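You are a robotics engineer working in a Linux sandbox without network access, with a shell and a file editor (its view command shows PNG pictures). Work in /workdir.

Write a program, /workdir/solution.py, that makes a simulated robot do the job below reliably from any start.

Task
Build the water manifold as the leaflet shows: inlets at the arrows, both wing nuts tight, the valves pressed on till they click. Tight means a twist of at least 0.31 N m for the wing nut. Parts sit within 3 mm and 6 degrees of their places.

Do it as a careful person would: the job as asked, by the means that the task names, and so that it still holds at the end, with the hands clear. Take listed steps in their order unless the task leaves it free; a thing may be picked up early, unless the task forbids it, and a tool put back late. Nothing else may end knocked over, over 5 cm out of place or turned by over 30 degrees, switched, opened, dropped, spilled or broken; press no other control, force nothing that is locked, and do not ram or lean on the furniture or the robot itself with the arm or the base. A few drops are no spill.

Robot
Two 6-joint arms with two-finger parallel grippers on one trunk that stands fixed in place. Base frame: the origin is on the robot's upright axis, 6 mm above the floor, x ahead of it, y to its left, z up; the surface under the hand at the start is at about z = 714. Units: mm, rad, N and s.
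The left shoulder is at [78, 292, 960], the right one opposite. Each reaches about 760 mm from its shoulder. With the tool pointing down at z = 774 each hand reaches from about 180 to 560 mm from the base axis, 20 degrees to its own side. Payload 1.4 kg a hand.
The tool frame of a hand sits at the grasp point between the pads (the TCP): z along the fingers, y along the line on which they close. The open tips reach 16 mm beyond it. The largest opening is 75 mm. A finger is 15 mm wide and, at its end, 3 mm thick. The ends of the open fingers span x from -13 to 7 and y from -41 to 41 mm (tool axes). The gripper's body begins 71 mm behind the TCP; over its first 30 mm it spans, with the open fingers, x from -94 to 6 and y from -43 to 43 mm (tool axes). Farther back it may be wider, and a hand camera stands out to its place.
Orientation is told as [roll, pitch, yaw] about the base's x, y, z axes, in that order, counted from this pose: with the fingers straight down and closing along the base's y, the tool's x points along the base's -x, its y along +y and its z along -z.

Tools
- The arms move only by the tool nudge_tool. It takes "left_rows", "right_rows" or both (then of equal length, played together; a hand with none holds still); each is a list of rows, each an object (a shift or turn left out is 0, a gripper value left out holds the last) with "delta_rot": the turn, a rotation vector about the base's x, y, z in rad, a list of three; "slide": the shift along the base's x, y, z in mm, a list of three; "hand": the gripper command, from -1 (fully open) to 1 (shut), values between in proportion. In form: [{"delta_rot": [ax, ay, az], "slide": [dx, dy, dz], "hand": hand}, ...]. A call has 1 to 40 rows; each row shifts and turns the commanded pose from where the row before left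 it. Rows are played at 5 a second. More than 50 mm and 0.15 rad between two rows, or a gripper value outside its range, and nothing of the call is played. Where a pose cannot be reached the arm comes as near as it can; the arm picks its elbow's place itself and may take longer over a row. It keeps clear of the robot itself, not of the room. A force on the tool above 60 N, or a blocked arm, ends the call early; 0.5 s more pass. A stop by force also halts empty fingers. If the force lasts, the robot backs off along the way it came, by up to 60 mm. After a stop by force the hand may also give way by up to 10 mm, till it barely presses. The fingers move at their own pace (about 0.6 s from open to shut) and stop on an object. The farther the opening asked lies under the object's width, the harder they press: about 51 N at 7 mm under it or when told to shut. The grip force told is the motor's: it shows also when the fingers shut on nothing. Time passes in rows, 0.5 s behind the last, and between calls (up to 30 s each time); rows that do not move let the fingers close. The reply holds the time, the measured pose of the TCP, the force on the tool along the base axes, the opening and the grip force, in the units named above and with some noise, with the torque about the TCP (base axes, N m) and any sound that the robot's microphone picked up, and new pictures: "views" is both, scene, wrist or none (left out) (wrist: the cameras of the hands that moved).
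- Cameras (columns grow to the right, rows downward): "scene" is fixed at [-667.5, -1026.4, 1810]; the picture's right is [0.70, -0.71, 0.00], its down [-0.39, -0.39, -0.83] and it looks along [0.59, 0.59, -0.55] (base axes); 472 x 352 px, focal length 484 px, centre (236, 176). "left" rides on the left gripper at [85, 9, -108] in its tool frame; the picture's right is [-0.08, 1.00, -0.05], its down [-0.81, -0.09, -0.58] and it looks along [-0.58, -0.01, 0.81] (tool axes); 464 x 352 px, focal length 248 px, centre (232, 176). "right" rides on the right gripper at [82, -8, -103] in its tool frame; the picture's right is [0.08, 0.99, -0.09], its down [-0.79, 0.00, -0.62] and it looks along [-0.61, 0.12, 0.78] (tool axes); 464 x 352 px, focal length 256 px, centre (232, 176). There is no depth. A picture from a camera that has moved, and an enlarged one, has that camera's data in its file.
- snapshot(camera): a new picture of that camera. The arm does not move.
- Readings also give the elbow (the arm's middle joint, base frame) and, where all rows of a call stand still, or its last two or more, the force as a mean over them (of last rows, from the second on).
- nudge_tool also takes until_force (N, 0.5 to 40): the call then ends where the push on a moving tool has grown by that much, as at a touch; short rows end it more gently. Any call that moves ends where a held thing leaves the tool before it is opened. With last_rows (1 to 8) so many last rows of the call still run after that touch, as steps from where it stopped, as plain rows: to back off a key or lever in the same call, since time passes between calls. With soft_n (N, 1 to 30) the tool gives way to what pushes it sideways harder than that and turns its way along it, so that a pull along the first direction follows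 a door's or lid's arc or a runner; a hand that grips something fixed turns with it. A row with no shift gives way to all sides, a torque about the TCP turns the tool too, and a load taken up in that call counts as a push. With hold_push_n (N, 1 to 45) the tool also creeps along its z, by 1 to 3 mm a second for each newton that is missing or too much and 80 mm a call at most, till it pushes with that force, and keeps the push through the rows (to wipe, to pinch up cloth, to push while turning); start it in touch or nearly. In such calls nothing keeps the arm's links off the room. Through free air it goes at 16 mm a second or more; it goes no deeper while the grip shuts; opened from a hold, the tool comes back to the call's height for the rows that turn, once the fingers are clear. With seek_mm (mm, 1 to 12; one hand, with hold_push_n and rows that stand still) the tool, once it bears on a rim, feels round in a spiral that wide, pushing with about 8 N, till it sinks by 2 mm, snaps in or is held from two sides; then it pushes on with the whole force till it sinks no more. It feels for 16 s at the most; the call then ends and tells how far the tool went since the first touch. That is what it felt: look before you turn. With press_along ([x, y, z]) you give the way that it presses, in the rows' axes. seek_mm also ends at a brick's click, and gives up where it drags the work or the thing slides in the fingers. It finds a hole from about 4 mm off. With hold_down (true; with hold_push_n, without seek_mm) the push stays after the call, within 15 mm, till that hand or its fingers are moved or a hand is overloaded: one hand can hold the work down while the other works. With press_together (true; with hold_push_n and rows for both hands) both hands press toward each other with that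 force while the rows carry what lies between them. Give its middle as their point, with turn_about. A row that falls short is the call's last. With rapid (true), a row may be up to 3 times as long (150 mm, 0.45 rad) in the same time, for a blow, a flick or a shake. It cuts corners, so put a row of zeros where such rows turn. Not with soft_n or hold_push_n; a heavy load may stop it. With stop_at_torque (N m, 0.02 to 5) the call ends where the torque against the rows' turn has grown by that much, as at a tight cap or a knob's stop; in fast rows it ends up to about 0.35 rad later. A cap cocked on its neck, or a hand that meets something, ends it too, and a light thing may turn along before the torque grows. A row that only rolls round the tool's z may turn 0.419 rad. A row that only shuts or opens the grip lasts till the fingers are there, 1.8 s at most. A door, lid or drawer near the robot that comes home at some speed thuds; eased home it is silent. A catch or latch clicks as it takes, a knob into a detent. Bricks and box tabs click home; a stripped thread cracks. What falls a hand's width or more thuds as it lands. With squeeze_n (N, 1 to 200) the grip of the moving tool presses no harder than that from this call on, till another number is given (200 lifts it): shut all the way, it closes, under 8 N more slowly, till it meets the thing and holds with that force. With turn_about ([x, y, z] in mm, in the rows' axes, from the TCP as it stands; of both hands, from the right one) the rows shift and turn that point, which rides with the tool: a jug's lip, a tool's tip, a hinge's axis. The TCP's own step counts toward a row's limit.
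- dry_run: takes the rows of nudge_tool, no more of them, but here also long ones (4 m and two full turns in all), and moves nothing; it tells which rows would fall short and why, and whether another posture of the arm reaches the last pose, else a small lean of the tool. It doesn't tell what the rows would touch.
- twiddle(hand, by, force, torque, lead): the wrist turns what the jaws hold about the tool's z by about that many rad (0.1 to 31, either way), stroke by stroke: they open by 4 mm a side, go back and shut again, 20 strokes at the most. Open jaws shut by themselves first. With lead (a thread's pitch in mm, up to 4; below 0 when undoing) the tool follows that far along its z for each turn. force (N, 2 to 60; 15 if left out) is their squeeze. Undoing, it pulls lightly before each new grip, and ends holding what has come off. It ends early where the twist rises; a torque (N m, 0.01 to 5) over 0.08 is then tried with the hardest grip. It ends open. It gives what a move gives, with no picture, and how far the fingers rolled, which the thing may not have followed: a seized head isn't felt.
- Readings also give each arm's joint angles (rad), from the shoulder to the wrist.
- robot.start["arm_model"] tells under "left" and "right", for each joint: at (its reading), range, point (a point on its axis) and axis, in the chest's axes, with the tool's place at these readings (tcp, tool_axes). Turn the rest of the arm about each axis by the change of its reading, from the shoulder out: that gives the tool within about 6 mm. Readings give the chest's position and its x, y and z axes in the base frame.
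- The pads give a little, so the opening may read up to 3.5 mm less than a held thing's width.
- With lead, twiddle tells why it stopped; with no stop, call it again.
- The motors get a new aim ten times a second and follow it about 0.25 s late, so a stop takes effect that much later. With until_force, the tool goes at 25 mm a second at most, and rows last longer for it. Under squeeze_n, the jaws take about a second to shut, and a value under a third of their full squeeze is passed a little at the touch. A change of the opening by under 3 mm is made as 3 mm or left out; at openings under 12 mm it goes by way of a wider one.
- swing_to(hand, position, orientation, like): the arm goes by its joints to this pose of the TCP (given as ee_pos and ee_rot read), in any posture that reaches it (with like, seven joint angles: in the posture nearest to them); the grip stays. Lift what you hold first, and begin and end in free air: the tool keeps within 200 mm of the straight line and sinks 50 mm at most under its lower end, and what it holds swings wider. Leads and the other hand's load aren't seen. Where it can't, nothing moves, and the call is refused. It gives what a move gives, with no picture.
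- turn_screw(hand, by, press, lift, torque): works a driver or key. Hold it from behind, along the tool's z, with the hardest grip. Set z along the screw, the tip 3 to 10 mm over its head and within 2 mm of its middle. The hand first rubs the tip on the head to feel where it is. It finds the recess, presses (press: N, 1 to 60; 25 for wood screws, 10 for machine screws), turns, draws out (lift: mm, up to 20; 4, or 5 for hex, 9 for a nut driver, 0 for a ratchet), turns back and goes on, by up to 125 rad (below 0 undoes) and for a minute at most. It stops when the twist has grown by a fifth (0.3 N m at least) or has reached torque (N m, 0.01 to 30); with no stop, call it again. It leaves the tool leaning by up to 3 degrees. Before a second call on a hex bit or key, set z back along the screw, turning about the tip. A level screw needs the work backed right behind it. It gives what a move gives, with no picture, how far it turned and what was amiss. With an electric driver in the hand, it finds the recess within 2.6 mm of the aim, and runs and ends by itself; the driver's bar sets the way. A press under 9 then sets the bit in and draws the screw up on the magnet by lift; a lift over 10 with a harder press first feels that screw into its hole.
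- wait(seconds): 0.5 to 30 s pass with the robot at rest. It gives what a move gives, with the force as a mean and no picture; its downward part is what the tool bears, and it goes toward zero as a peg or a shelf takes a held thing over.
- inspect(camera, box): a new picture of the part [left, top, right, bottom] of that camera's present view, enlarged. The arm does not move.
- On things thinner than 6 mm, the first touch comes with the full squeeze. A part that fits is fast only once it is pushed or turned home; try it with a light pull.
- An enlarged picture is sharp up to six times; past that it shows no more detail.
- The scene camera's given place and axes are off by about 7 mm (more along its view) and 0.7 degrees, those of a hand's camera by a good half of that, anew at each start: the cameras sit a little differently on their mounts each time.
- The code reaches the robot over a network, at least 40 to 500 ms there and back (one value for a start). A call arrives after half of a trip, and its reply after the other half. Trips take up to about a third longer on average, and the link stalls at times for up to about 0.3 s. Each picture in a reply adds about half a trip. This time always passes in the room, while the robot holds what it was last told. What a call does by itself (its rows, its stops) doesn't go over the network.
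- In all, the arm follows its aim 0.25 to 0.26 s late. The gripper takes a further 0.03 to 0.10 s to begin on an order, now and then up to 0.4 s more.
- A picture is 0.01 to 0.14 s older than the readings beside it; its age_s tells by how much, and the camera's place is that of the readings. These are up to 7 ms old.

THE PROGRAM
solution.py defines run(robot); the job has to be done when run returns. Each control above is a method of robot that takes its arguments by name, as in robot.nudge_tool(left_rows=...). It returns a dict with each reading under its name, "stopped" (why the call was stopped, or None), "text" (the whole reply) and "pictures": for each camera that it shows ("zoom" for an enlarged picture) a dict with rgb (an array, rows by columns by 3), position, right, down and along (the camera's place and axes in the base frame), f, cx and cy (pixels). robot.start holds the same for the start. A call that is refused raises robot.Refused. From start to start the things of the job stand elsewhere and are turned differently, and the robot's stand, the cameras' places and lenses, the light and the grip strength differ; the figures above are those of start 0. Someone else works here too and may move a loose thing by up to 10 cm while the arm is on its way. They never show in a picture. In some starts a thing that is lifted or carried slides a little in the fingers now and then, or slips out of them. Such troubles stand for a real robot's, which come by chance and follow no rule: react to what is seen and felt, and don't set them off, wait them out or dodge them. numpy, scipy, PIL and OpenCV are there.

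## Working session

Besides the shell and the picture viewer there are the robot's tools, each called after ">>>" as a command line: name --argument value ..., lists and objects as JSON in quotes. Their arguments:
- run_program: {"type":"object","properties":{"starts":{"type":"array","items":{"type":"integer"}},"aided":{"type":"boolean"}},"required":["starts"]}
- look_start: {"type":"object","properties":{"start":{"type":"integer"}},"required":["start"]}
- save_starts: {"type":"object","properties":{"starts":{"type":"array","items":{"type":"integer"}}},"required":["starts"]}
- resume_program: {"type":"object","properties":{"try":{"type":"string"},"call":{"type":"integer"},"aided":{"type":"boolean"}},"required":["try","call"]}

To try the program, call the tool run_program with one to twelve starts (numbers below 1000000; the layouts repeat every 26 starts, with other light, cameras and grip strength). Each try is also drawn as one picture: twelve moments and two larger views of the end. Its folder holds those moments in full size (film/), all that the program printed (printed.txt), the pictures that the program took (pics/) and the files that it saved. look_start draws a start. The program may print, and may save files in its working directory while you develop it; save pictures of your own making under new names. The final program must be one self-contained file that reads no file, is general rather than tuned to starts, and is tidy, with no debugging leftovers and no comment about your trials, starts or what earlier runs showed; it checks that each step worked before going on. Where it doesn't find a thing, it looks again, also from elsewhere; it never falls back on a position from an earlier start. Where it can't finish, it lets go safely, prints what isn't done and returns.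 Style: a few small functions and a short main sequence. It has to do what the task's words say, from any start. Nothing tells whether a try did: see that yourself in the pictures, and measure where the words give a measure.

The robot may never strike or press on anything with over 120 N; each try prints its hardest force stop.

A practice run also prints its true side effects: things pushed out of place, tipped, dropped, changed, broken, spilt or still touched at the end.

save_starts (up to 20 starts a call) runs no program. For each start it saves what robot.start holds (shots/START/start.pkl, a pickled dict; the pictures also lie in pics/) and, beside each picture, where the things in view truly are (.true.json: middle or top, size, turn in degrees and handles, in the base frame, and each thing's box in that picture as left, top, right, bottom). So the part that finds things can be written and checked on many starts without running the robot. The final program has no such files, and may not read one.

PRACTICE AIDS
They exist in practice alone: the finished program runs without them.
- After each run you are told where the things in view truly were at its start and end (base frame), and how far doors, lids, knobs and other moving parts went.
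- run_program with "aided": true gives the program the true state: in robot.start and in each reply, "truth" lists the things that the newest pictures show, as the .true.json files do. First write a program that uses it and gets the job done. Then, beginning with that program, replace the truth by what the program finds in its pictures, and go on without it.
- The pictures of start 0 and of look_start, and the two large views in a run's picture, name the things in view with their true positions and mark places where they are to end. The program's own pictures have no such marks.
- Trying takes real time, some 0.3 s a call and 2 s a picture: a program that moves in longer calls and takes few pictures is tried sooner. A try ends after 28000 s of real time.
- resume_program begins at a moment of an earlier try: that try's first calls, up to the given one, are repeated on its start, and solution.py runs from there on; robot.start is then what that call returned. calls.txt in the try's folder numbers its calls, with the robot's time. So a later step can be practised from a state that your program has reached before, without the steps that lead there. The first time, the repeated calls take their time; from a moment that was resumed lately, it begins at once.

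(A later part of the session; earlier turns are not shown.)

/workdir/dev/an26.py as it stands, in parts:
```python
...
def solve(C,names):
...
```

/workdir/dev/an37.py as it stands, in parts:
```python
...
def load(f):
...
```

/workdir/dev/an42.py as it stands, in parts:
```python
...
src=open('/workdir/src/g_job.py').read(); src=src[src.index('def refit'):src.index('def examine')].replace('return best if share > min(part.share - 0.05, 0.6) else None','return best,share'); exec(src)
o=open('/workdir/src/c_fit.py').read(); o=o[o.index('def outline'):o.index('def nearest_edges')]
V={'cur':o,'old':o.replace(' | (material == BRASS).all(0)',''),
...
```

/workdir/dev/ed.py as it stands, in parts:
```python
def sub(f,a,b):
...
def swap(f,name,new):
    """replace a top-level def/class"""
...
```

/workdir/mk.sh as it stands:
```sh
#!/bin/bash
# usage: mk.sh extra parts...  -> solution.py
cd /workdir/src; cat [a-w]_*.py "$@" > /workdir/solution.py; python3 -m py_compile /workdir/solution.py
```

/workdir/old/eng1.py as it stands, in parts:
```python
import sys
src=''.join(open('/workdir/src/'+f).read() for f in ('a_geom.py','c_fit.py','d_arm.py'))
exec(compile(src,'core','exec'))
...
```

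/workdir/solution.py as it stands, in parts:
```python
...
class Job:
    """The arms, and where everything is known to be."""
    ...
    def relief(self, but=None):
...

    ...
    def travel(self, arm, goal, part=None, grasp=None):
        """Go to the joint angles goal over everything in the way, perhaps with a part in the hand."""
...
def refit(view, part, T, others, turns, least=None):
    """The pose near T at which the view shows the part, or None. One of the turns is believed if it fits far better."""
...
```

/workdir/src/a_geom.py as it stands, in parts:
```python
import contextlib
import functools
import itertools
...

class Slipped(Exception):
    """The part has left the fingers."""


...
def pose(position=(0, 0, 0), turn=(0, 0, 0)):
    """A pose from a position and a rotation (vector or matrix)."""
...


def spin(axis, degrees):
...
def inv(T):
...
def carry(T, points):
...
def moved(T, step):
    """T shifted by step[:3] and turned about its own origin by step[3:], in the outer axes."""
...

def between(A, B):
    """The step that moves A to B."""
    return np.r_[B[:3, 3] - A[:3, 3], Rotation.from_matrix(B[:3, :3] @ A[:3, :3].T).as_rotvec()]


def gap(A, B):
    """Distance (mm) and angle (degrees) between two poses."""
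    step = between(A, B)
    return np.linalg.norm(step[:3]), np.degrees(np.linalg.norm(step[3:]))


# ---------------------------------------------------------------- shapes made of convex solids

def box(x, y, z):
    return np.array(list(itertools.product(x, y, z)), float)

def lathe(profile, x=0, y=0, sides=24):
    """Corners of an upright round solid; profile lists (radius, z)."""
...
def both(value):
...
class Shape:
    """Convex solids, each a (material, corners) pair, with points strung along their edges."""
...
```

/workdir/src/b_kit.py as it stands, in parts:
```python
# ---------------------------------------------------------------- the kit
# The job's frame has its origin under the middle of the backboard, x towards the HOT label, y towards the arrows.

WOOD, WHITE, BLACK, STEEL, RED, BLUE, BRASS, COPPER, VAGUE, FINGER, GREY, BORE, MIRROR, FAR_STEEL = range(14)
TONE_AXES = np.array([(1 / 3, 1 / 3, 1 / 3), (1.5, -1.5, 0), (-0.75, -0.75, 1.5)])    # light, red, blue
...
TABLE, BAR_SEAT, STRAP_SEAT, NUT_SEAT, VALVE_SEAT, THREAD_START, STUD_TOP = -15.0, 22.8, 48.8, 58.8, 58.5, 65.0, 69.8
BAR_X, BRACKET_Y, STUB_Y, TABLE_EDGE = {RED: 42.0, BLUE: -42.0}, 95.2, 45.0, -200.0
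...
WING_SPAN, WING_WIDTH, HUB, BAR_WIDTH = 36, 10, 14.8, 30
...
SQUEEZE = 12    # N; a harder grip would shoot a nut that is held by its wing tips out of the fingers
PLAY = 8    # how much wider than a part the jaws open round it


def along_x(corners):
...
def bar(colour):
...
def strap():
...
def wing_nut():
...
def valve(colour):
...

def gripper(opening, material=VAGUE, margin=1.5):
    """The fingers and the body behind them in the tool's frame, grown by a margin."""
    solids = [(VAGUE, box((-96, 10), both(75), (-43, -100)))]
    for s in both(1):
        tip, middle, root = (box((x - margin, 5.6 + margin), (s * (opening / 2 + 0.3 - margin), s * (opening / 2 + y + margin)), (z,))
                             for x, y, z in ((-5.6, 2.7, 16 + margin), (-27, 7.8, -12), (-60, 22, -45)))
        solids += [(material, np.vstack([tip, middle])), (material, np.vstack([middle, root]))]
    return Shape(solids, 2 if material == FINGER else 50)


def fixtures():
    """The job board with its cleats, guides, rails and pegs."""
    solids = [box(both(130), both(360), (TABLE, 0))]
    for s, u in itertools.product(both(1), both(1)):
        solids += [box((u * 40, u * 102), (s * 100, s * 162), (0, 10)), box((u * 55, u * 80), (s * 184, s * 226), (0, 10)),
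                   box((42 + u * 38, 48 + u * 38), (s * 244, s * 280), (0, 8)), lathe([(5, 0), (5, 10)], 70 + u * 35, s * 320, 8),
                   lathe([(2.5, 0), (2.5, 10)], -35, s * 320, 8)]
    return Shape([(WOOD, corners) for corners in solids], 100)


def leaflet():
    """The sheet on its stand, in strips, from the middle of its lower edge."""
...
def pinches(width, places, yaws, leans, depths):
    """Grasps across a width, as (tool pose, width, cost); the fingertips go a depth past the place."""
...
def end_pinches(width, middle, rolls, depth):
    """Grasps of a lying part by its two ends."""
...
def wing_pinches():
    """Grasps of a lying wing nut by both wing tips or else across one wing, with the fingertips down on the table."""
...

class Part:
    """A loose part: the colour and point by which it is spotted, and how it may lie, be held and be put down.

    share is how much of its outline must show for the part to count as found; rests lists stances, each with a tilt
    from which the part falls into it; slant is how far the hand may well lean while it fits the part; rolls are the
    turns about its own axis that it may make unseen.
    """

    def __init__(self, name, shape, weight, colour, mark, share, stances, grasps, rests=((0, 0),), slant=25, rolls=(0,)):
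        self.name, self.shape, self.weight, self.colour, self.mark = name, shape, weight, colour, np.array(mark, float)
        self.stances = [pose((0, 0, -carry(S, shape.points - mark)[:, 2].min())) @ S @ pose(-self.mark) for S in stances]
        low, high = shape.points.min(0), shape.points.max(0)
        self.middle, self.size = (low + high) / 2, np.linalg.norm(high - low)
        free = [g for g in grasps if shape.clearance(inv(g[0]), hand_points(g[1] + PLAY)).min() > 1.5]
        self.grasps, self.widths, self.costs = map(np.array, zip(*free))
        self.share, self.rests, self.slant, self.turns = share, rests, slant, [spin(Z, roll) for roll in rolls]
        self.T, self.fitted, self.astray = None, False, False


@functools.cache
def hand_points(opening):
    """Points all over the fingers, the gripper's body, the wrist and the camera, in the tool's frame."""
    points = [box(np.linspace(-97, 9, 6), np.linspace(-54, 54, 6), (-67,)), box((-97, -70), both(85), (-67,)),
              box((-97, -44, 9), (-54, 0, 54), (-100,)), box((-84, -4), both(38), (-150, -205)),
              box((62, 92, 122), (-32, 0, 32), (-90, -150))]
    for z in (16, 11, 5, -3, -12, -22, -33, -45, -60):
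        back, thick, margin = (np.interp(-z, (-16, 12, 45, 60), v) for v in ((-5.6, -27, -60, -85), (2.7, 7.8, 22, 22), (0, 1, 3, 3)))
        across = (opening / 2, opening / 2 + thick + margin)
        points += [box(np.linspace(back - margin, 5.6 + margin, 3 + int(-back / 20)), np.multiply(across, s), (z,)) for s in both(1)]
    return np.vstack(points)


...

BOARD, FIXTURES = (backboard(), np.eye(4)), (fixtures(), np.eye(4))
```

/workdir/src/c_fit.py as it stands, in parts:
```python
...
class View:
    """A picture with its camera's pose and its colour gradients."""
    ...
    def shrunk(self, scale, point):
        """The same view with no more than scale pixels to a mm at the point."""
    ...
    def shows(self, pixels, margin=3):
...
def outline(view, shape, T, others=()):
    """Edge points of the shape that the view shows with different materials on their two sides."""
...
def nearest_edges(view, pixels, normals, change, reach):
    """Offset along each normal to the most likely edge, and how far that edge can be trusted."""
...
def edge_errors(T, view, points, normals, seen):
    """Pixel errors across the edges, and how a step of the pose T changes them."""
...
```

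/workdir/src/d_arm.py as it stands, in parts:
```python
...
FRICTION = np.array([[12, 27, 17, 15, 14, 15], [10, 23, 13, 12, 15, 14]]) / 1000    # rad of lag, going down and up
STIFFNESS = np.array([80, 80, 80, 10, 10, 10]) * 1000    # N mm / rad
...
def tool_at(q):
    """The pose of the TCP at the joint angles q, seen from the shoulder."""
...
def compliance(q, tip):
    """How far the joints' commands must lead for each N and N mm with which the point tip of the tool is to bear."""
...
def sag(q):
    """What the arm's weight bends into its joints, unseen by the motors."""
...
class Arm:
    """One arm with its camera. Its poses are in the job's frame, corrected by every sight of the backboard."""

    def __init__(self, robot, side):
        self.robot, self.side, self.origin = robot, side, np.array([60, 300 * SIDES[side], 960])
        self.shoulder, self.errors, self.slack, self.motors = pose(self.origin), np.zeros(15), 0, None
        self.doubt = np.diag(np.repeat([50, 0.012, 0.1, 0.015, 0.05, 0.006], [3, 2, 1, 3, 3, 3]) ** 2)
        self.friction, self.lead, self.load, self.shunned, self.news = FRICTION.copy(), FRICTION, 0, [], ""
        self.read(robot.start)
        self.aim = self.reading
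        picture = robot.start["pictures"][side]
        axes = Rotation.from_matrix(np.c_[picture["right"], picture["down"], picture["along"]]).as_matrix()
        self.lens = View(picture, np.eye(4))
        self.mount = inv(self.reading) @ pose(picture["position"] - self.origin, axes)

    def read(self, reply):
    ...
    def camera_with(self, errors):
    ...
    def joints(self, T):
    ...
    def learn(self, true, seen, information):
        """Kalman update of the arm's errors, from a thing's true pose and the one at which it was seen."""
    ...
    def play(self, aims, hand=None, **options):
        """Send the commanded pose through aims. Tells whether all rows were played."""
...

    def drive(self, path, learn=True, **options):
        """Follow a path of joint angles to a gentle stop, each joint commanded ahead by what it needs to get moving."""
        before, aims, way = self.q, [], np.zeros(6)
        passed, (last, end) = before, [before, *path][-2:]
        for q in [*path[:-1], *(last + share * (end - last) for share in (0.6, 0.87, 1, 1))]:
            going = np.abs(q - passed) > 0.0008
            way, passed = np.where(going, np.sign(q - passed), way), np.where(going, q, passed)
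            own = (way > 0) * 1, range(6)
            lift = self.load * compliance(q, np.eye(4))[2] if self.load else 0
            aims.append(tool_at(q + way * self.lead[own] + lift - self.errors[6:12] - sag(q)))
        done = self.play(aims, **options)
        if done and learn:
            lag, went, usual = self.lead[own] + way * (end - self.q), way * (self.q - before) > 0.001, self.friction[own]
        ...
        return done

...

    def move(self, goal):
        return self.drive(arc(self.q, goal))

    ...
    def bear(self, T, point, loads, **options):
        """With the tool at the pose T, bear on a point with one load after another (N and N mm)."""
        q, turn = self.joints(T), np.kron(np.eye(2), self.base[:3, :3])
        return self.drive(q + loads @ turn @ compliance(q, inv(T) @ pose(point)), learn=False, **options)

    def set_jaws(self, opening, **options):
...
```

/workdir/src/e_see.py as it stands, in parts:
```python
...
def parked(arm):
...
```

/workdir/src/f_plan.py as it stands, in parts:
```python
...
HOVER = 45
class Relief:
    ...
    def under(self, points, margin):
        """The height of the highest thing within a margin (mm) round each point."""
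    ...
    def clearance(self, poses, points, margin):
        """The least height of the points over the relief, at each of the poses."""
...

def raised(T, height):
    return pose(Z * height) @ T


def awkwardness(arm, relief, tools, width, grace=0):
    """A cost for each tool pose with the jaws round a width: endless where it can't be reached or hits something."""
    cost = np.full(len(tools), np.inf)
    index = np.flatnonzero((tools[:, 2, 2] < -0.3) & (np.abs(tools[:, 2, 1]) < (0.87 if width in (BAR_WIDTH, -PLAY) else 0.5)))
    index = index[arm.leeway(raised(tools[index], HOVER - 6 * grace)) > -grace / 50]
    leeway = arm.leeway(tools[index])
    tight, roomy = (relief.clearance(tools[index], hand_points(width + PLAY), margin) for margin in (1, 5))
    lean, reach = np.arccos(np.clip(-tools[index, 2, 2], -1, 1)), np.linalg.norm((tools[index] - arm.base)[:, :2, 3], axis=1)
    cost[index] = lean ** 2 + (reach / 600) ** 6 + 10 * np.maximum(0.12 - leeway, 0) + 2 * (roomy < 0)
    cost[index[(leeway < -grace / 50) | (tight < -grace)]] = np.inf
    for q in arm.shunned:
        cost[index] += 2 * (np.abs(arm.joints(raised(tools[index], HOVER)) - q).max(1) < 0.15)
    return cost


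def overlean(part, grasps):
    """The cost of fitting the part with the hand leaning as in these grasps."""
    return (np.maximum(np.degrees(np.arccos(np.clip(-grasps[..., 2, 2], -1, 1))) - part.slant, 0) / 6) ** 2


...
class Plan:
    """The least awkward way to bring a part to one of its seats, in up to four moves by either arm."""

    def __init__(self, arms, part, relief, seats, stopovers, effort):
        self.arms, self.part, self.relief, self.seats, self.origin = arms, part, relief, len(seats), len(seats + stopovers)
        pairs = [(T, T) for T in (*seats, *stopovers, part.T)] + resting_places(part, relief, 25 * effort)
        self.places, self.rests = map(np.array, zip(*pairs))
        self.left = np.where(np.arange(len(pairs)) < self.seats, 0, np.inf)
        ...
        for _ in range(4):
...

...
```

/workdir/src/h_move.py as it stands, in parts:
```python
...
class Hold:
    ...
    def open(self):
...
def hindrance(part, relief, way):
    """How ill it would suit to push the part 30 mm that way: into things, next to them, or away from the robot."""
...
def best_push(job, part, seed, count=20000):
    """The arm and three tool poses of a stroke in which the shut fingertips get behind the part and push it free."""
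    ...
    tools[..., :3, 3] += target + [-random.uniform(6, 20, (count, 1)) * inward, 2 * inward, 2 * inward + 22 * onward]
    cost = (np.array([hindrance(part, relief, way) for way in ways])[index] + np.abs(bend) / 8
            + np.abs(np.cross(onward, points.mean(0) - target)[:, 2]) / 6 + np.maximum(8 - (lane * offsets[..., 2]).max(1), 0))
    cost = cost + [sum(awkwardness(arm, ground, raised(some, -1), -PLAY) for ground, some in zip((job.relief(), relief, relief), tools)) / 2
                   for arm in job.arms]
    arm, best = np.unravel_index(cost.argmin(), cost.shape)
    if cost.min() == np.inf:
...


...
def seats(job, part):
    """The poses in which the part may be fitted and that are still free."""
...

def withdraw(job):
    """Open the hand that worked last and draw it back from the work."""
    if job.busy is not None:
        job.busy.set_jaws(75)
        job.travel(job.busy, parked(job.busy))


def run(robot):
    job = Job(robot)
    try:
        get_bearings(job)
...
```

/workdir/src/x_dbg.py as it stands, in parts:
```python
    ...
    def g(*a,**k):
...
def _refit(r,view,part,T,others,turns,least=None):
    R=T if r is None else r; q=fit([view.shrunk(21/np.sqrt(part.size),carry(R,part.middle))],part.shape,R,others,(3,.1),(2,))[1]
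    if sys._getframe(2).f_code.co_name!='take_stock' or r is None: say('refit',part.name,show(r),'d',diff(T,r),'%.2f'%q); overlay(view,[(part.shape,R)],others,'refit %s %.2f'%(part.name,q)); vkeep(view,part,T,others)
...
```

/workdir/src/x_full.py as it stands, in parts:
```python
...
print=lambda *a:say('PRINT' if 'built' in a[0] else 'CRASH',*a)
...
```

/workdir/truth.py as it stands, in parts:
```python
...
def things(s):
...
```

```bash
cd /workdir/src && awk 'length>120 {print FILENAME":"FNR": "$0}' [a-w]_*.py; cat ../dev/ed.py
```

```text
b_kit.py:34:                    (colour, np.vstack([box((x,), (127,), (15, 16.05)), box((x - 11.2, x + 11.2), (147.2,), (15, 16.05))])),
b_kit.py:80:         tip, middle, root = (box((x - margin, 5.6 + margin), (s * (opening / 2 + 0.3 - margin), s * (opening / 2 + y + margin)), (z,))
b_kit.py:90:         solids += [box((u * 40, u * 102), (s * 100, s * 162), (0, 10)), box((u * 55, u * 80), (s * 184, s * 226), (0, 10)),
b_kit.py:91:                    box((42 + u * 38, 48 + u * 38), (s * 244, s * 280), (0, 8)), lathe([(5, 0), (5, 10)], 70 + u * 35, s * 320, 8),
b_kit.py:128:             grasps += [(lying @ pose((s * 13.2, -3, 0)) @ spin(Z, s * 25) @ tool, WING_WIDTH, cost + 2) for s in both(1)]
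b_kit.py:140:     def __init__(self, name, shape, weight, colour, mark, share, stances, grasps, rests=((0, 0),), slant=25, rolls=(0,)):
b_kit.py:142:         self.stances = [pose((0, 0, -carry(S, shape.points - mark)[:, 2].min())) @ S @ pose(-self.mark) for S in stances]
b_kit.py:158:         back, thick, margin = (np.interp(-z, (-16, 12, 45, 60), v) for v in ((-5.6, -27, -60, -85), (2.7, 7.8, 22, 22), (0, 1, 3, 3)))
b_kit.py:160:         points += [box(np.linspace(back - margin, 5.6 + margin, 3 + int(-back / 20)), np.multiply(across, s), (z,)) for s in both(1)]
b_kit.py:173:                           + end_pinches(BAR_WIDTH, 15, [side + lean for side in (0, 180) for lean in range(-40, 41, 10)], 2),
b_kit.py:190:                           + pinches(21.6, [(0, 0, 30), (0, 0, 8)], range(0, 360, 15), (-130, -110, -90, -70, 70, 90, 110, 130), (6, 3))
d_arm.py:43:     return np.array([between(tool_at(q) @ tip, tool_at(q + step) @ tip) for step in np.eye(6) / 1e5]).T * 1e5 / STIFFNESS
d_arm.py:114:             J = np.array([between(true, self.camera_with(self.errors + step) @ back) for step in np.eye(15) / 1e5]).T * 1e5
d_arm.py:158:             lag, went, usual = self.lead[own] + way * (end - self.q), way * (self.q - before) > 0.001, self.friction[own]
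d_arm.py:162:             self.lead[own] = np.clip(lag + 0.07 * usual * np.abs(way) * ~went, np.where(went, 0.7, 0.9) * usual, 1.5 * usual)
d_arm.py:170:         return self.drive(self.joints(np.array([moved(start, step * (i + 1) / count) for i in range(count)])), **options)
e_see.py:50:     """Correct the arm's idea of where it is, and the view's, by a landmark among other things. Tells whether it showed."""
f_plan.py:22:             self.grown[margin] = cv2.dilate(self.grown[0], cv2.getStructuringElement(cv2.MORPH_ELLIPSE, (2 * margin + 1,) * 2))
f_plan.py:39:     index = np.flatnonzero((tools[:, 2, 2] < -0.3) & (np.abs(tools[:, 2, 1]) < (0.87 if width in (BAR_WIDTH, -PLAY) else 0.5)))
f_plan.py:43:     lean, reach = np.arccos(np.clip(-tools[index, 2, 2], -1, 1)), np.linalg.norm((tools[index] - arm.base)[:, :2, 3], axis=1)
f_plan.py:77:         self.arms, self.part, self.relief, self.seats, self.origin = arms, part, relief, len(seats), len(seats + stopovers)
f_plan.py:92:         way = np.linalg.norm((rests[:, None] - self.places[:self.seats]) * (self.part.size, 0, 0, 1), axis=(2, 3)).min(1)
h_move.py:28:         self.arm.bear(self.arm.tool, self.T[:3, 3], np.c_[1.5 * swell * np.cos(1.26 * k), 1.5 * swell * np.sin(1.26 * k),
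h_move.py:29:                                                           -np.minimum(k, 4), none, none, 300 * swell * np.sin(0.79 * k)])
h_move.py:90:         if relief.clearance((part.T @ grasp)[None], points, 4)[0] > -2 and part.shape.clearance(inv(grasp), points).min() > 2:
h_move.py:146:     return (30 * np.mean(relief.under(at, 0) > at[..., 2] + 2) + 10 * np.mean(relief.under(at[-1], 14) > at[-1, :, 2] + 2)
h_move.py:163:             + np.abs(np.cross(onward, points.mean(0) - target)[:, 2]) / 6 + np.maximum(8 - (lane * offsets[..., 2]).max(1), 0))
h_move.py:164:     cost = cost + [sum(awkwardness(arm, ground, raised(some, -1), -PLAY) for ground, some in zip((job.relief(), relief, relief), tools)) / 2
h_move.py:278:     fits = [fit([view], nut.shape, T, others, (2, 0.05), (3, 2, 2))[:2] for T, _ in sorted(guesses, key=lambda g: -g[1])[:4]]
h_move.py:304:     return part.name == "wing nut" and gap(part.T, pose((0, np.sign(part.T[1, 3]) * BRACKET_Y, THREAD_START - 2)))[0] < 8
def sub(f,a,b):
    f='/workdir/src/'+f; s=open(f).read(); assert s.count(a)==1,(f,s.count(a),a); open(f,'w').write(s.replace(a,b,1))
def swap(f,name,new):
    """replace a top-level def/class"""
    import re
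    f='/workdir/src/'+f; s=open(f).read(); m=re.search(r'^(def|class) %s\b.*?(?=^\n\n\S|\Z)'%name,s,re.S|re.M); assert m,name
    open(f,'w').write(s[:m.start()]+new.strip('\n')+'\n'+s[m.end():] if new else s[:m.start()]+s[m.end()+2:])
```

```bash
cd /workdir && cp solution.py old/pure_before_tidy.py && cp -r src old/src_048 && cd dev && python3 - <<'E'
from ed import *
# ---- geometry
sub('a_geom.py','import contextlib\n','''"""Builds the water manifold: two bars, two straps, two wing nuts and four valves, in the leaflet's order.

Every thing is located by fitting a model of its shape to the edges in the hand cameras' pictures; each sight of the
backboard also corrects the soft arms' readings. A part that can't go to its seat in one move is put down and taken
again. The main sequence is at the end of the file.
"""
import contextlib
''')
sub('a_geom.py','class Slipped(Exception):','class Slipped(Trouble):')
sub('a_geom.py','''def between(A, B):''','''def raised(T, height):
    return pose(Z * height) @ T


def between(A, B):''')
sub('f_plan.py','''def raised(T, height):
    return pose(Z * height) @ T


''','''def lean_of(tools):
    """How far (rad) the tool is from pointing straight down."""
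    return np.arccos(np.clip(-tools[..., 2, 2], -1, 1))


''')
sub('a_geom.py','''    return np.linalg.norm(step[:3]), np.degrees(np.linalg.norm(step[3:]))
''','''    return np.linalg.norm(step[:3]), np.degrees(np.linalg.norm(step[3:]))


def jacobian_of(pose_at, values):
    """The step that a pose makes for a unit change of each of the values on which it depends, in columns."""
    return np.array([between(pose_at(values), pose_at(values + step)) for step in np.eye(len(values)) / 1e5]).T * 1e5
''')
# ---- kit
swap('b_kit.py','backboard','''
def bracket(y):
    """The solids of a bracket: its foot, the middle block with the stud, and the two forked posts."""
    span = (y - 12, y + 12)
    solids = [(BLACK, box(both(68), span, (16, 26.8))),
              (BLACK, np.vstack([box(both(30.5), span, (16, 45)), box(both(27.5), (y - 9, y + 9), (48,))])),
              (GREY, lathe([(3.05, 47), (3.05, STUD_TOP - 0.6), (2.45, STUD_TOP)], 0, y, 16))]
    for s in both(1):
        solids += [(BLACK, box((s * 53.9, s * 68), span, (16, 47.6)))]
        solids += [(BLACK, box((s * 57.1, s * 68), (y + k * 8.55, y + k * 12), (46.6, 56.6))) for k in both(1)]
    return solids


def backboard():
    """The white board with its labels, arrows, screws and brackets."""
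    solids = [(WOOD, box(both(130), both(360), (-0.1, 0))), (VAGUE, box(both(89.6), both(149.4), (0, 15))),
              (WHITE, box(both(89.8), both(149.6), (15, 16)))]
    for s, colour in ((-1, BLUE), (1, RED)):
        x, paint = BAR_X[colour], (15, 16.05)
        arrow = np.vstack([box((x,), (127,), paint), box((x - 11.2, x + 11.2), (147.2,), paint)])
        solids += [(colour, box((s * 70, s * 86.1), both(75.2), paint)), (colour, arrow), *bracket(s * BRACKET_Y)]
        solids += [(GREY, lathe([(4.1, 15), (4.1, 16.3)], u * 78.1, s * 138.1, 8)) for u in both(1)]
    return Shape(solids, 4)
''')
swap('b_kit.py','gripper','''
def gripper(opening, material=VAGUE, margin=1.5):
    """The fingers and the body behind them in the tool's frame, grown by a margin."""
    solids, inner, outer = [(VAGUE, box((-96, 10), both(75), (-43, -100)))], opening / 2 - margin, opening / 2 + margin
    for s in both(1):
        tip, middle, root = (box((x - margin, 5.6 + margin), (s * (inner + 0.3), s * (outer + y)), (z,))
                             for x, y, z in ((-5.6, 2.7, 16 + margin), (-27, 7.8, -12), (-60, 22, -45)))
        solids += [(material, np.vstack([tip, middle])), (material, np.vstack([middle, root]))]
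    return Shape(solids, 2 if material == FINGER else 50)
''')
swap('b_kit.py','fixtures','''
def fixtures():
    """The job board with its cleats, guides, rails and pegs."""
    solids = [box(both(130), both(360), (TABLE, 0))]
    for s, u in itertools.product(both(1), both(1)):
        solids += [box((u * 40, u * 102), (s * 100, s * 162), (0, 10)),
                   box((u * 55, u * 80), (s * 184, s * 226), (0, 10)),
                   box((42 + u * 38, 48 + u * 38), (s * 244, s * 280), (0, 8)),
                   lathe([(5, 0), (5, 10)], 70 + u * 35, s * 320, 8), lathe([(2.5, 0), (2.5, 10)], -35, s * 320, 8)]
    return Shape([(WOOD, corners) for corners in solids], 100)
''')
sub('b_kit.py','''            grasps += [(lying @ pose((s * 13.2, -3, 0)) @ spin(Z, s * 25) @ tool, WING_WIDTH, cost + 2) for s in both(1)]
''','''            wings = [pose((s * 13.2, -3, 0)) @ spin(Z, s * 25) for s in both(1)]
            grasps += [(lying @ wing @ tool, WING_WIDTH, cost + 2) for wing in wings]
''')
swap('b_kit.py','Part','''
class Part:
    """A loose part.

    It is spotted by its colour at the point mark, and counts as found when that share of its outline shows.
    stances are the ways in which it may lie; rests are those in which it may be left, each with a tilt from which it
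    falls into the stance. slant is how far the hand may well lean while it fits the part, and rolls are the turns
    about its own axis that it may make unseen.
    """

    def __init__(self, name, shape, weight, colour, mark, share, stances, grasps, rests, slant=25, rolls=(0,)):
        self.name, self.shape, self.weight, self.colour, self.mark = name, shape, weight, colour, np.array(mark, float)
        centred = [S @ pose(-self.mark) for S in stances]
        self.stances = [raised(S, -carry(S, shape.points)[:, 2].min()) for S in centred]
        low, high = shape.points.min(0), shape.points.max(0)
        self.middle, self.size = (low + high) / 2, np.linalg.norm(high - low)
        free = [g for g in grasps if shape.clearance(inv(g[0]), hand_points(g[1] + PLAY)).min() > 1.5]
        self.grasps, self.widths, self.costs = map(np.array, zip(*free))
        self.share, self.rests, self.slant, self.turns = share, rests, slant, [spin(Z, roll) for roll in rolls]
        self.T, self.fitted, self.astray = None, False, False
''')
s=open('/workdir/src/b_kit.py').read()
a=s.index('    for z in (16, 11, 5'); b=s.index('BOARD, FIXTURES =')
s=s[:a]+'''    finger = (-5.6, -27, -60, -85), (2.7, 7.8, 22, 22), (0, 1, 3, 3)
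    for z in (16, 11, 5, -3, -12, -22, -33, -45, -60):
        back, thick, margin = (np.interp(-z, (-16, 12, 45, 60), values) for values in finger)
        along = np.linspace(back - margin, 5.6 + margin, 3 + int(-back / 20))
        points += [box(along, (s * opening / 2, s * (opening / 2 + thick + margin)), (z,)) for s in both(1)]
    return np.vstack(points)


def bar_part(name, colour):
    grasps = (pinches(BAR_WIDTH, [(x, 0, 15) for x in (0, 15, -15)], (0, 180), range(-35, 51, 5), (10, 5))
              + pinches(BAR_WIDTH, [(0, 0, 15)], (0, 180), range(140, 221, 10), (2,))
              + end_pinches(BAR_WIDTH, 15, [*range(-40, 41, 10), *range(140, 221, 10)], 2))
    return Part(name, bar(colour), weight=4, colour=colour, mark=(0, 0, 20), share=0.62, grasps=grasps,
                stances=[spin(X, roll) for roll in (0, 90, -90, 45, -45, 135, -135, 180)],
                rests=[(0, 0)] * 4 + [(0, 35), (0, -35)] * 2 + [(1, 35), (2, -35)])


def strap_part():
    grasps = pinches(16, [(x, 0, 5) for x in (0, 15, -15, 30, -30)], (0, 180), range(-35, 51, 5), (3.5, 2, 0.5))
    return Part("strap", strap(), weight=0.8, colour=STEEL, mark=(0, 0, 5), share=0.8, grasps=grasps,
                stances=[np.eye(4), spin(X, 90)], rests=[(0, 0)])


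def nut_part():
    grasps = pinches(HUB, [(0, 0, 5)], (0, 180), range(-20, 36, 5), (3, 1.5)) + wing_pinches()
    return Part("wing nut", wing_nut(), weight=0.2, colour=STEEL, mark=(0, 0, 9), share=0.55, grasps=grasps,
                stances=[np.eye(4), *(spin(X, 90) @ spin(Z, roll) for roll in (0, 18, -18)), spin(X, 119)],
                rests=[*((0, tilt) for tilt in (15, -15, 30, -30, 22, -22)), (1, 0), (2, 0), (3, 0)],
                slant=18, rolls=range(-45, 46, 15))


def valve_part(name, colour):
    around, sideways = range(0, 360, 15), (-130, -110, -90, -70, 70, 90, 110, 130)
    grasps = (pinches(23.8, [(0, 0, 46), (0, 0, 51)], around, range(-130, 131, 10), (6,))
              + pinches(21.6, [(0, 0, 30), (0, 0, 8)], around, sideways, (6, 3))
              + end_pinches(54, 27, range(0, 360, 10), 7))
    lying = [spin(Y, -tilt) @ spin(Z, side * roll)
             for tilt, roll in ((88, 107), (88, 55), (65, 107), (115, 107)) for side in both(1)]
    return Part(name, valve(colour), weight=1.3, colour=colour, mark=(0, 0, 45), share=0.7, grasps=grasps,
                stances=[np.eye(4), *lying, spin(Y, -88), spin(Y, 180)],
                rests=[(stance, 0) for stance in (0, 0, 0, 0, 0, 1, 2, 3, 4, 9)], rolls=around)


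def kit():
    """The ten parts, in the leaflet's order."""
    return [bar_part("red bar", RED), bar_part("blue bar", BLUE), strap_part(), strap_part(), nut_part(), nut_part(),
            valve_part("red valve", RED), valve_part("red valve", RED),
            valve_part("blue valve", BLUE), valve_part("blue valve", BLUE)]


'''+s[b:]
open('/workdir/src/b_kit.py','w').write(s)
sub('b_kit.py','''WOOD, WHITE, BLACK,''','''# Materials, and roughly how each looks beside wood. Edges against a VAGUE solid are left out of every fit.
WOOD, WHITE, BLACK,''')
# ---- arm
sub('d_arm.py','''    return np.array([between(tool_at(q) @ tip, tool_at(q + step) @ tip) for step in np.eye(6) / 1e5]).T * 1e5 / STIFFNESS
''','''    return jacobian_of(lambda joints: tool_at(joints) @ tip, q) / STIFFNESS
''')
sub('d_arm.py','''            J = np.array([between(true, self.camera_with(self.errors + step) @ back) for step in np.eye(15) / 1e5]).T * 1e5
''','''            J = jacobian_of(lambda errors: self.camera_with(errors) @ back, self.errors)
''')
sub('d_arm.py','''    """One arm with its camera. Its poses are in the job's frame, corrected by every sight of the backboard."""
''','''    """One arm with its camera. Its poses are in the job's frame, corrected by every sight of the backboard.

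    errors holds what is amiss with the shoulder's pose (6), the joints' readings (6) and the camera's turn (3), and
    doubt is their covariance. shunned lists postures that have been tried on the present part.
    """
''')
s=open('/workdir/src/d_arm.py').read()
a=s.index('    def drive('); b=s.index('    def move(')
s=s[:a]+'''    def drive(self, path, free=True, **options):
        """Follow a path of joint angles to a gentle stop, each joint commanded ahead by what it needs to get moving."""
        start, aims, way = self.q, [], np.zeros(6)
        passed, (last, end) = start, [start, *path][-2:]
        for q in [*path[:-1], *(last + share * (end - last) for share in (0.6, 0.87, 1, 1))]:
            going = np.abs(q - passed) > 0.0008
            way, passed = np.where(going, np.sign(q - passed), way), np.where(going, q, passed)
            lead = way * np.where(way > 0, self.lead[1], self.lead[0])
            lift = self.load * compliance(q, np.eye(4))[2] if self.load else 0
            aims.append(tool_at(q + lead + lift - self.errors[6:12] - sag(q)))
        done = self.play(aims, **options)
        if done and free:
            self.adapt(way, start, end)
        return done

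    def adapt(self, way, start, end):
        """Learn the joints' friction and the load from how far a move through free air fell short of its end."""
        own = (way > 0) * 1, range(6)
        lag, usual = self.lead[own] + way * (end - self.q), self.friction[own]
        went = way * (self.q - start) > 0.001
        self.friction[own] += 0.15 * went * (np.clip(lag, 0.6 * FRICTION[own], 1.5 * FRICTION[own]) - usual)
        self.load *= np.clip(1 - 20 * (end - self.q)[1], 0.7, 1.4)
        self.lead = np.where(way == 0, self.lead, 0.9 * self.friction)
        stuck = (way != 0) & ~went
        self.lead[own] = np.clip(lag + 0.07 * usual * stuck, np.where(went, 0.7, 0.9) * usual, 1.5 * usual)

    def line(self, goal, pace, **options):
        """Go straight to a pose, pace mm a row."""
        start = self.tool
        step = between(start, goal)
        count = int(max(np.linalg.norm(step[:3]) / pace, np.linalg.norm(step[3:]) / (0.004 * pace))) + 1
        tools = np.array([moved(start, step * (i + 1) / count) for i in range(count)])
        return self.drive(self.joints(tools), **options)

'''+s[b:]
open('/workdir/src/d_arm.py','w').write(s.replace('learn=False','free=False'))
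s=open('/workdir/src/h_move.py').read(); open('/workdir/src/h_move.py','w').write(s.replace('learn=False','free=False'))
sub('e_see.py',"Correct the arm's idea of where it is, and the view's, by a landmark among other things. Tells whether it showed.","Correct the arm's pose and the view's by a landmark among other things. Tells whether it showed.")
# ---- planning
sub('f_plan.py','''            self.grown[margin] = cv2.dilate(self.grown[0], cv2.getStructuringElement(cv2.MORPH_ELLIPSE, (2 * margin + 1,) * 2))
''','''            disc = cv2.getStructuringElement(cv2.MORPH_ELLIPSE, (2 * margin + 1,) * 2)
            self.grown[margin] = cv2.dilate(self.grown[0], disc)
''')
swap('f_plan.py','awkwardness','''
def awkwardness(arm, relief, tools, width, grace=0):
    """A cost for each tool pose with the jaws round a width.

    It is endless where the pose is out of reach or the hand hits something, by more than the grace (about mm).
    """
    cost, tilt = np.full(len(tools), np.inf), 0.87 if width in (BAR_WIDTH, SHUT) else 0.5
    index = np.flatnonzero((tools[:, 2, 2] < -0.3) & (np.abs(tools[:, 2, 1]) < tilt))
    index = index[arm.leeway(raised(tools[index], HOVER - 6 * grace)) > -grace / 50]
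    tools = tools[index]
    leeway, reach = arm.leeway(tools), np.linalg.norm((tools - arm.base)[:, :2, 3], axis=1)
    tight, roomy = (relief.clearance(tools, hand_points(width + PLAY), margin) for margin in (1, 5))
    cost[index] = lean_of(tools) ** 2 + (reach / 600) ** 6 + 10 * np.maximum(0.12 - leeway, 0) + 2 * (roomy < 0)
    cost[index[(leeway < -grace / 50) | (tight < -grace)]] = np.inf
    postures = arm.joints(raised(tools, HOVER))
    for q in arm.shunned:
        cost[index] += 2 * (np.abs(postures - q).max(1) < 0.15)
    return cost
''')
sub('b_kit.py','''round it
''','''round it
SHUT = -PLAY    # the width that stands for shut jaws
''')
sub('f_plan.py','np.degrees(np.arccos(np.clip(-grasps[..., 2, 2], -1, 1)))','np.degrees(lean_of(grasps))')
sub('f_plan.py','''    """The least awkward way to bring a part to one of its seats, in up to four moves by either arm."""
''','''    """The least awkward way to bring a part to one of its seats, in up to four moves by either arm.

    places lists the seats, the stopovers, where the part lies now (origin) and resting places. left is the cost of
    what remains to be done from each place, onward the same for each arm and grasp once the part is in the hand.
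    """
''')
sub('f_plan.py','''        self.arms, self.part, self.relief, self.seats, self.origin = arms, part, relief, len(seats), len(seats + stopovers)
''','''        self.arms, self.part, self.relief = arms, part, relief
        self.seats, self.origin = len(seats), len(seats + stopovers)
''')
sub('f_plan.py','''        way = np.linalg.norm((rests[:, None] - self.places[:self.seats]) * (self.part.size, 0, 0, 1), axis=(2, 3)).min(1)
        risk = 2.5 + 10 * tipping + 1.5 * brink + way / 300
''','''        ways = (rests[:, None] - self.places[:self.seats]) * (self.part.size, 0, 0, 1)
        risk = 2.5 + 10 * tipping + 1.5 * brink + np.linalg.norm(ways, axis=(2, 3)).min(1) / 300
''')
# ---- moves
sub('h_move.py','''        self.arm.bear(self.arm.tool, self.T[:3, 3], np.c_[1.5 * swell * np.cos(1.26 * k), 1.5 * swell * np.sin(1.26 * k),
                                                          -np.minimum(k, 4), none, none, 300 * swell * np.sin(0.79 * k)])
''','''        forces = np.c_[1.5 * swell * np.cos(1.26 * k), 1.5 * swell * np.sin(1.26 * k), -np.minimum(k, 4)]
        self.arm.bear(self.arm.tool, self.T[:3, 3], np.c_[forces, none, none, 300 * swell * np.sin(0.79 * k)])
''')
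sub('h_move.py','''        if relief.clearance((part.T @ grasp)[None], points, 4)[0] > -2 and part.shape.clearance(inv(grasp), points).min() > 2:
''','''        free = relief.clearance((part.T @ grasp)[None], points, 4)[0] > -2
        if free and part.shape.clearance(inv(grasp), points).min() > 2:
''')
sub('h_move.py','''    return (30 * np.mean(relief.under(at, 0) > at[..., 2] + 2) + 10 * np.mean(relief.under(at[-1], 14) > at[-1, :, 2] + 2)
            + 30 * (at[..., 0].min() < TABLE_EDGE + 20) + way[0] * max(part.T[0, 3], 20) / 20)
''','''    blocked, hemmed = relief.under(at, 0) > at[..., 2] + 2, relief.under(at[-1], 14) > at[-1, :, 2] + 2
    falls = at[..., 0].min() < TABLE_EDGE + 20
    return 30 * blocked.mean() + 10 * hemmed.mean() + 30 * falls + way[0] * max(part.T[0, 3], 20) / 20
''')
sub('h_move.py','''    cost = (np.array([hindrance(part, relief, way) for way in ways])[index] + np.abs(bend) / 8
            + np.abs(np.cross(onward, points.mean(0) - target)[:, 2]) / 6 + np.maximum(8 - (lane * offsets[..., 2]).max(1), 0))
    cost = cost + [sum(awkwardness(arm, ground, raised(some, -1), -PLAY) for ground, some in zip((job.relief(), relief, relief), tools)) / 2
                   for arm in job.arms]
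''','''    hindered = np.array([hindrance(part, relief, way) for way in ways])[index]
    off_centre = np.abs(np.cross(onward, points.mean(0) - target)[:, 2])
    glancing = np.maximum(8 - (lane * offsets[..., 2]).max(1), 0)
    stages = list(zip((job.relief(), relief, relief), raised(tools, -1)))
    awkward = np.array([sum(awkwardness(arm, *stage, SHUT) for stage in stages) for arm in job.arms])
    cost = hindered + np.abs(bend) / 8 + off_centre / 6 + glancing + awkward / 2
''')
sub('h_move.py','''    fits = [fit([view], nut.shape, T, others, (2, 0.05), (3, 2, 2))[:2] for T, _ in sorted(guesses, key=lambda g: -g[1])[:4]]
''','''    guesses.sort(key=lambda g: -g[1])
    fits = [fit([view], nut.shape, T, others, (2, 0.05), (3, 2, 2))[:2] for T, _ in guesses[:4]]
''')
sub('h_move.py','''    return part.name == "wing nut" and gap(part.T, pose((0, np.sign(part.T[1, 3]) * BRACKET_Y, THREAD_START - 2)))[0] < 8
''','''    stud = pose((0, np.sign(part.T[1, 3]) * BRACKET_Y, THREAD_START - 2))
    return part.name == "wing nut" and gap(part.T, stud)[0] < 8
''')
swap('h_move.py','withdraw','''
def withdraw(job):
    """Set down what the hand that worked last may still hold, open it and draw it back from the work."""
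    arm = job.busy
    if arm is not None:
        if arm.load > 0:
            arm.line(raised(arm.tool, TABLE - arm.tool[2, 3]), 5, free=False, until_force=10)
        arm.set_jaws(75)
        job.travel(arm, parked(arm))
''')
# ---- fit() takes one view
swap('c_fit.py','fit','''
def fit(view, shape, T, others=(), spread=(10, 0.1), reaches=(8, 5, 3, 2)):
    """Refine the pose T, known within the spread (mm, rad), so that the shape's outline lies on the view's edges.

    Returns the pose, the share of the outline that met an edge, and the pose's information matrix.
    """
    start, known = T, np.diag(np.repeat(np.array(spread, float) ** -2, 3))
    for reach in reaches:
        index, pixels, normals, change = outline(view, shape, T, others)
        if not len(index):
            return T, 0.0, known
        offset, trust = nearest_edges(view, pixels, normals, change, reach)
        for scale in (reach, reach / 2, reach / 3, reach / 3):
            error, J = edge_errors(T, view, shape.points[index], normals, (pixels * normals).sum(1) + offset)
            weight = 0.2 * trust / (1 + (error / scale) ** 2) ** 2
            information = J.T * weight @ J + known
            T = moved(T, np.linalg.solve(information, J.T * weight @ error + known @ between(T, start)))
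    return T, float(np.mean(np.sqrt(trust) * (np.abs(error) < 1.2))), information
''')
import re,glob
for f in glob.glob('/workdir/src/*.py'):
    s=open(f).read(); t=re.sub(r'fit\(\[(view|coarse|fine|picture)\]',r'fit(\1',s).replace("fit([view.shrunk(21/np.sqrt(part.size),carry(R,part.middle))],","fit(view.shrunk(21/np.sqrt(part.size),carry(R,part.middle)),")
    if t!=s: open(f,'w').write(t)
E
cd .. && ./mk.sh && awk 'length>120' solution.py; grep -n "fit(\[\|learn=\|known=" solution.py; cp solution.py old/pure_after_tidy.py; ./mk.sh x_dbg.py x_full.py; cat > dev/t24.py <<'E'
import importlib.util,pickle,numpy as np,glob
def ld(p):
    s=importlib.util.spec_from_file_location('m',p); m=importlib.util.module_from_spec(s); s.loader.exec_module(m); return m
out=[]
for m in (ld('/workdir/old/pure_before_tidy.py'),ld('/workdir/old/pure_after_tidy.py')):
    o=[]; d=pickle.load(open('/workdir/runs/046_start111/d/cp_0.pkl','rb')); job=m.Job.__new__(m.Job); job.parts=m.kit(); job.arms=[]
    for a in d['arms']: A=m.Arm.__new__(m.Arm); A.__dict__.update(a); job.arms.append(A)
    for p,(T,f) in zip(job.parts,d['parts']): p.T=T
    job.leaflet=m.leaflet(),d['leaflet']
    for p in job.parts[::2]:
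        pl=m.Plan(job.arms,p,job.relief(p),m.seats(job,p),[],200); o+=[p.grasps.sum(),np.sum(p.stances),pl.cost(),pl.left[pl.left<99].sum()]
    o+=[m.best_push(job,job.parts[9],0)[1].sum(),m.hand_points(30).sum(),m.BOARD[0].points.sum(),m.gripper(30).points.sum()]
    v=pickle.load(open('/workdir/runs/046_start113/d/v0197.pkl','rb')); view=m.View(v,v['camera'])
    o+=[m.refit(view,job.parts[0],v['T'],[(m.gripper(v['opening']),v['tool']),m.BOARD],[np.eye(4)]).sum()]
    A.learn(np.eye(4),m.pose((1,2,3),(0.01,0,0)),np.eye(6)*100); o+=[A.errors.sum()]
    A.load=3; got=[]; A.play=lambda aims,**k:got.append(np.sum(aims)) or True
    for h in (-20,30): A.line(m.raised(A.tool,h),4)
    out.append(o+got+[A.lead.sum(),A.load])
print(np.allclose(*out),np.array(out).round(2)[1])
E
python3 dev/t24.py 2>&1 | tail
```

```text
True [ 5.128830e+03  1.847900e+02           inf  0.000000e+00  9.434080e+03
  1.895000e+01  1.290000e+00  1.106710e+03  2.419920e+03  7.838000e+01
  7.610000e+00  1.289030e+03  5.014690e+04  5.864700e+02  9.920000e+00
  2.182380e+03  5.014690e+04  5.864700e+02  1.040000e+00  1.449100e+03
 -8.733300e+02 -1.459834e+04  9.052375e+04 -5.612000e+03 -1.006000e+01
 -2.711000e+01  1.206340e+03  1.891930e+03  2.200000e-01  2.940000e+00]
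```

```bash
cd /workdir && ./mk.sh x_dbg.py x_full.py && cp -r src old/src_049
```

```text
(no output)
```

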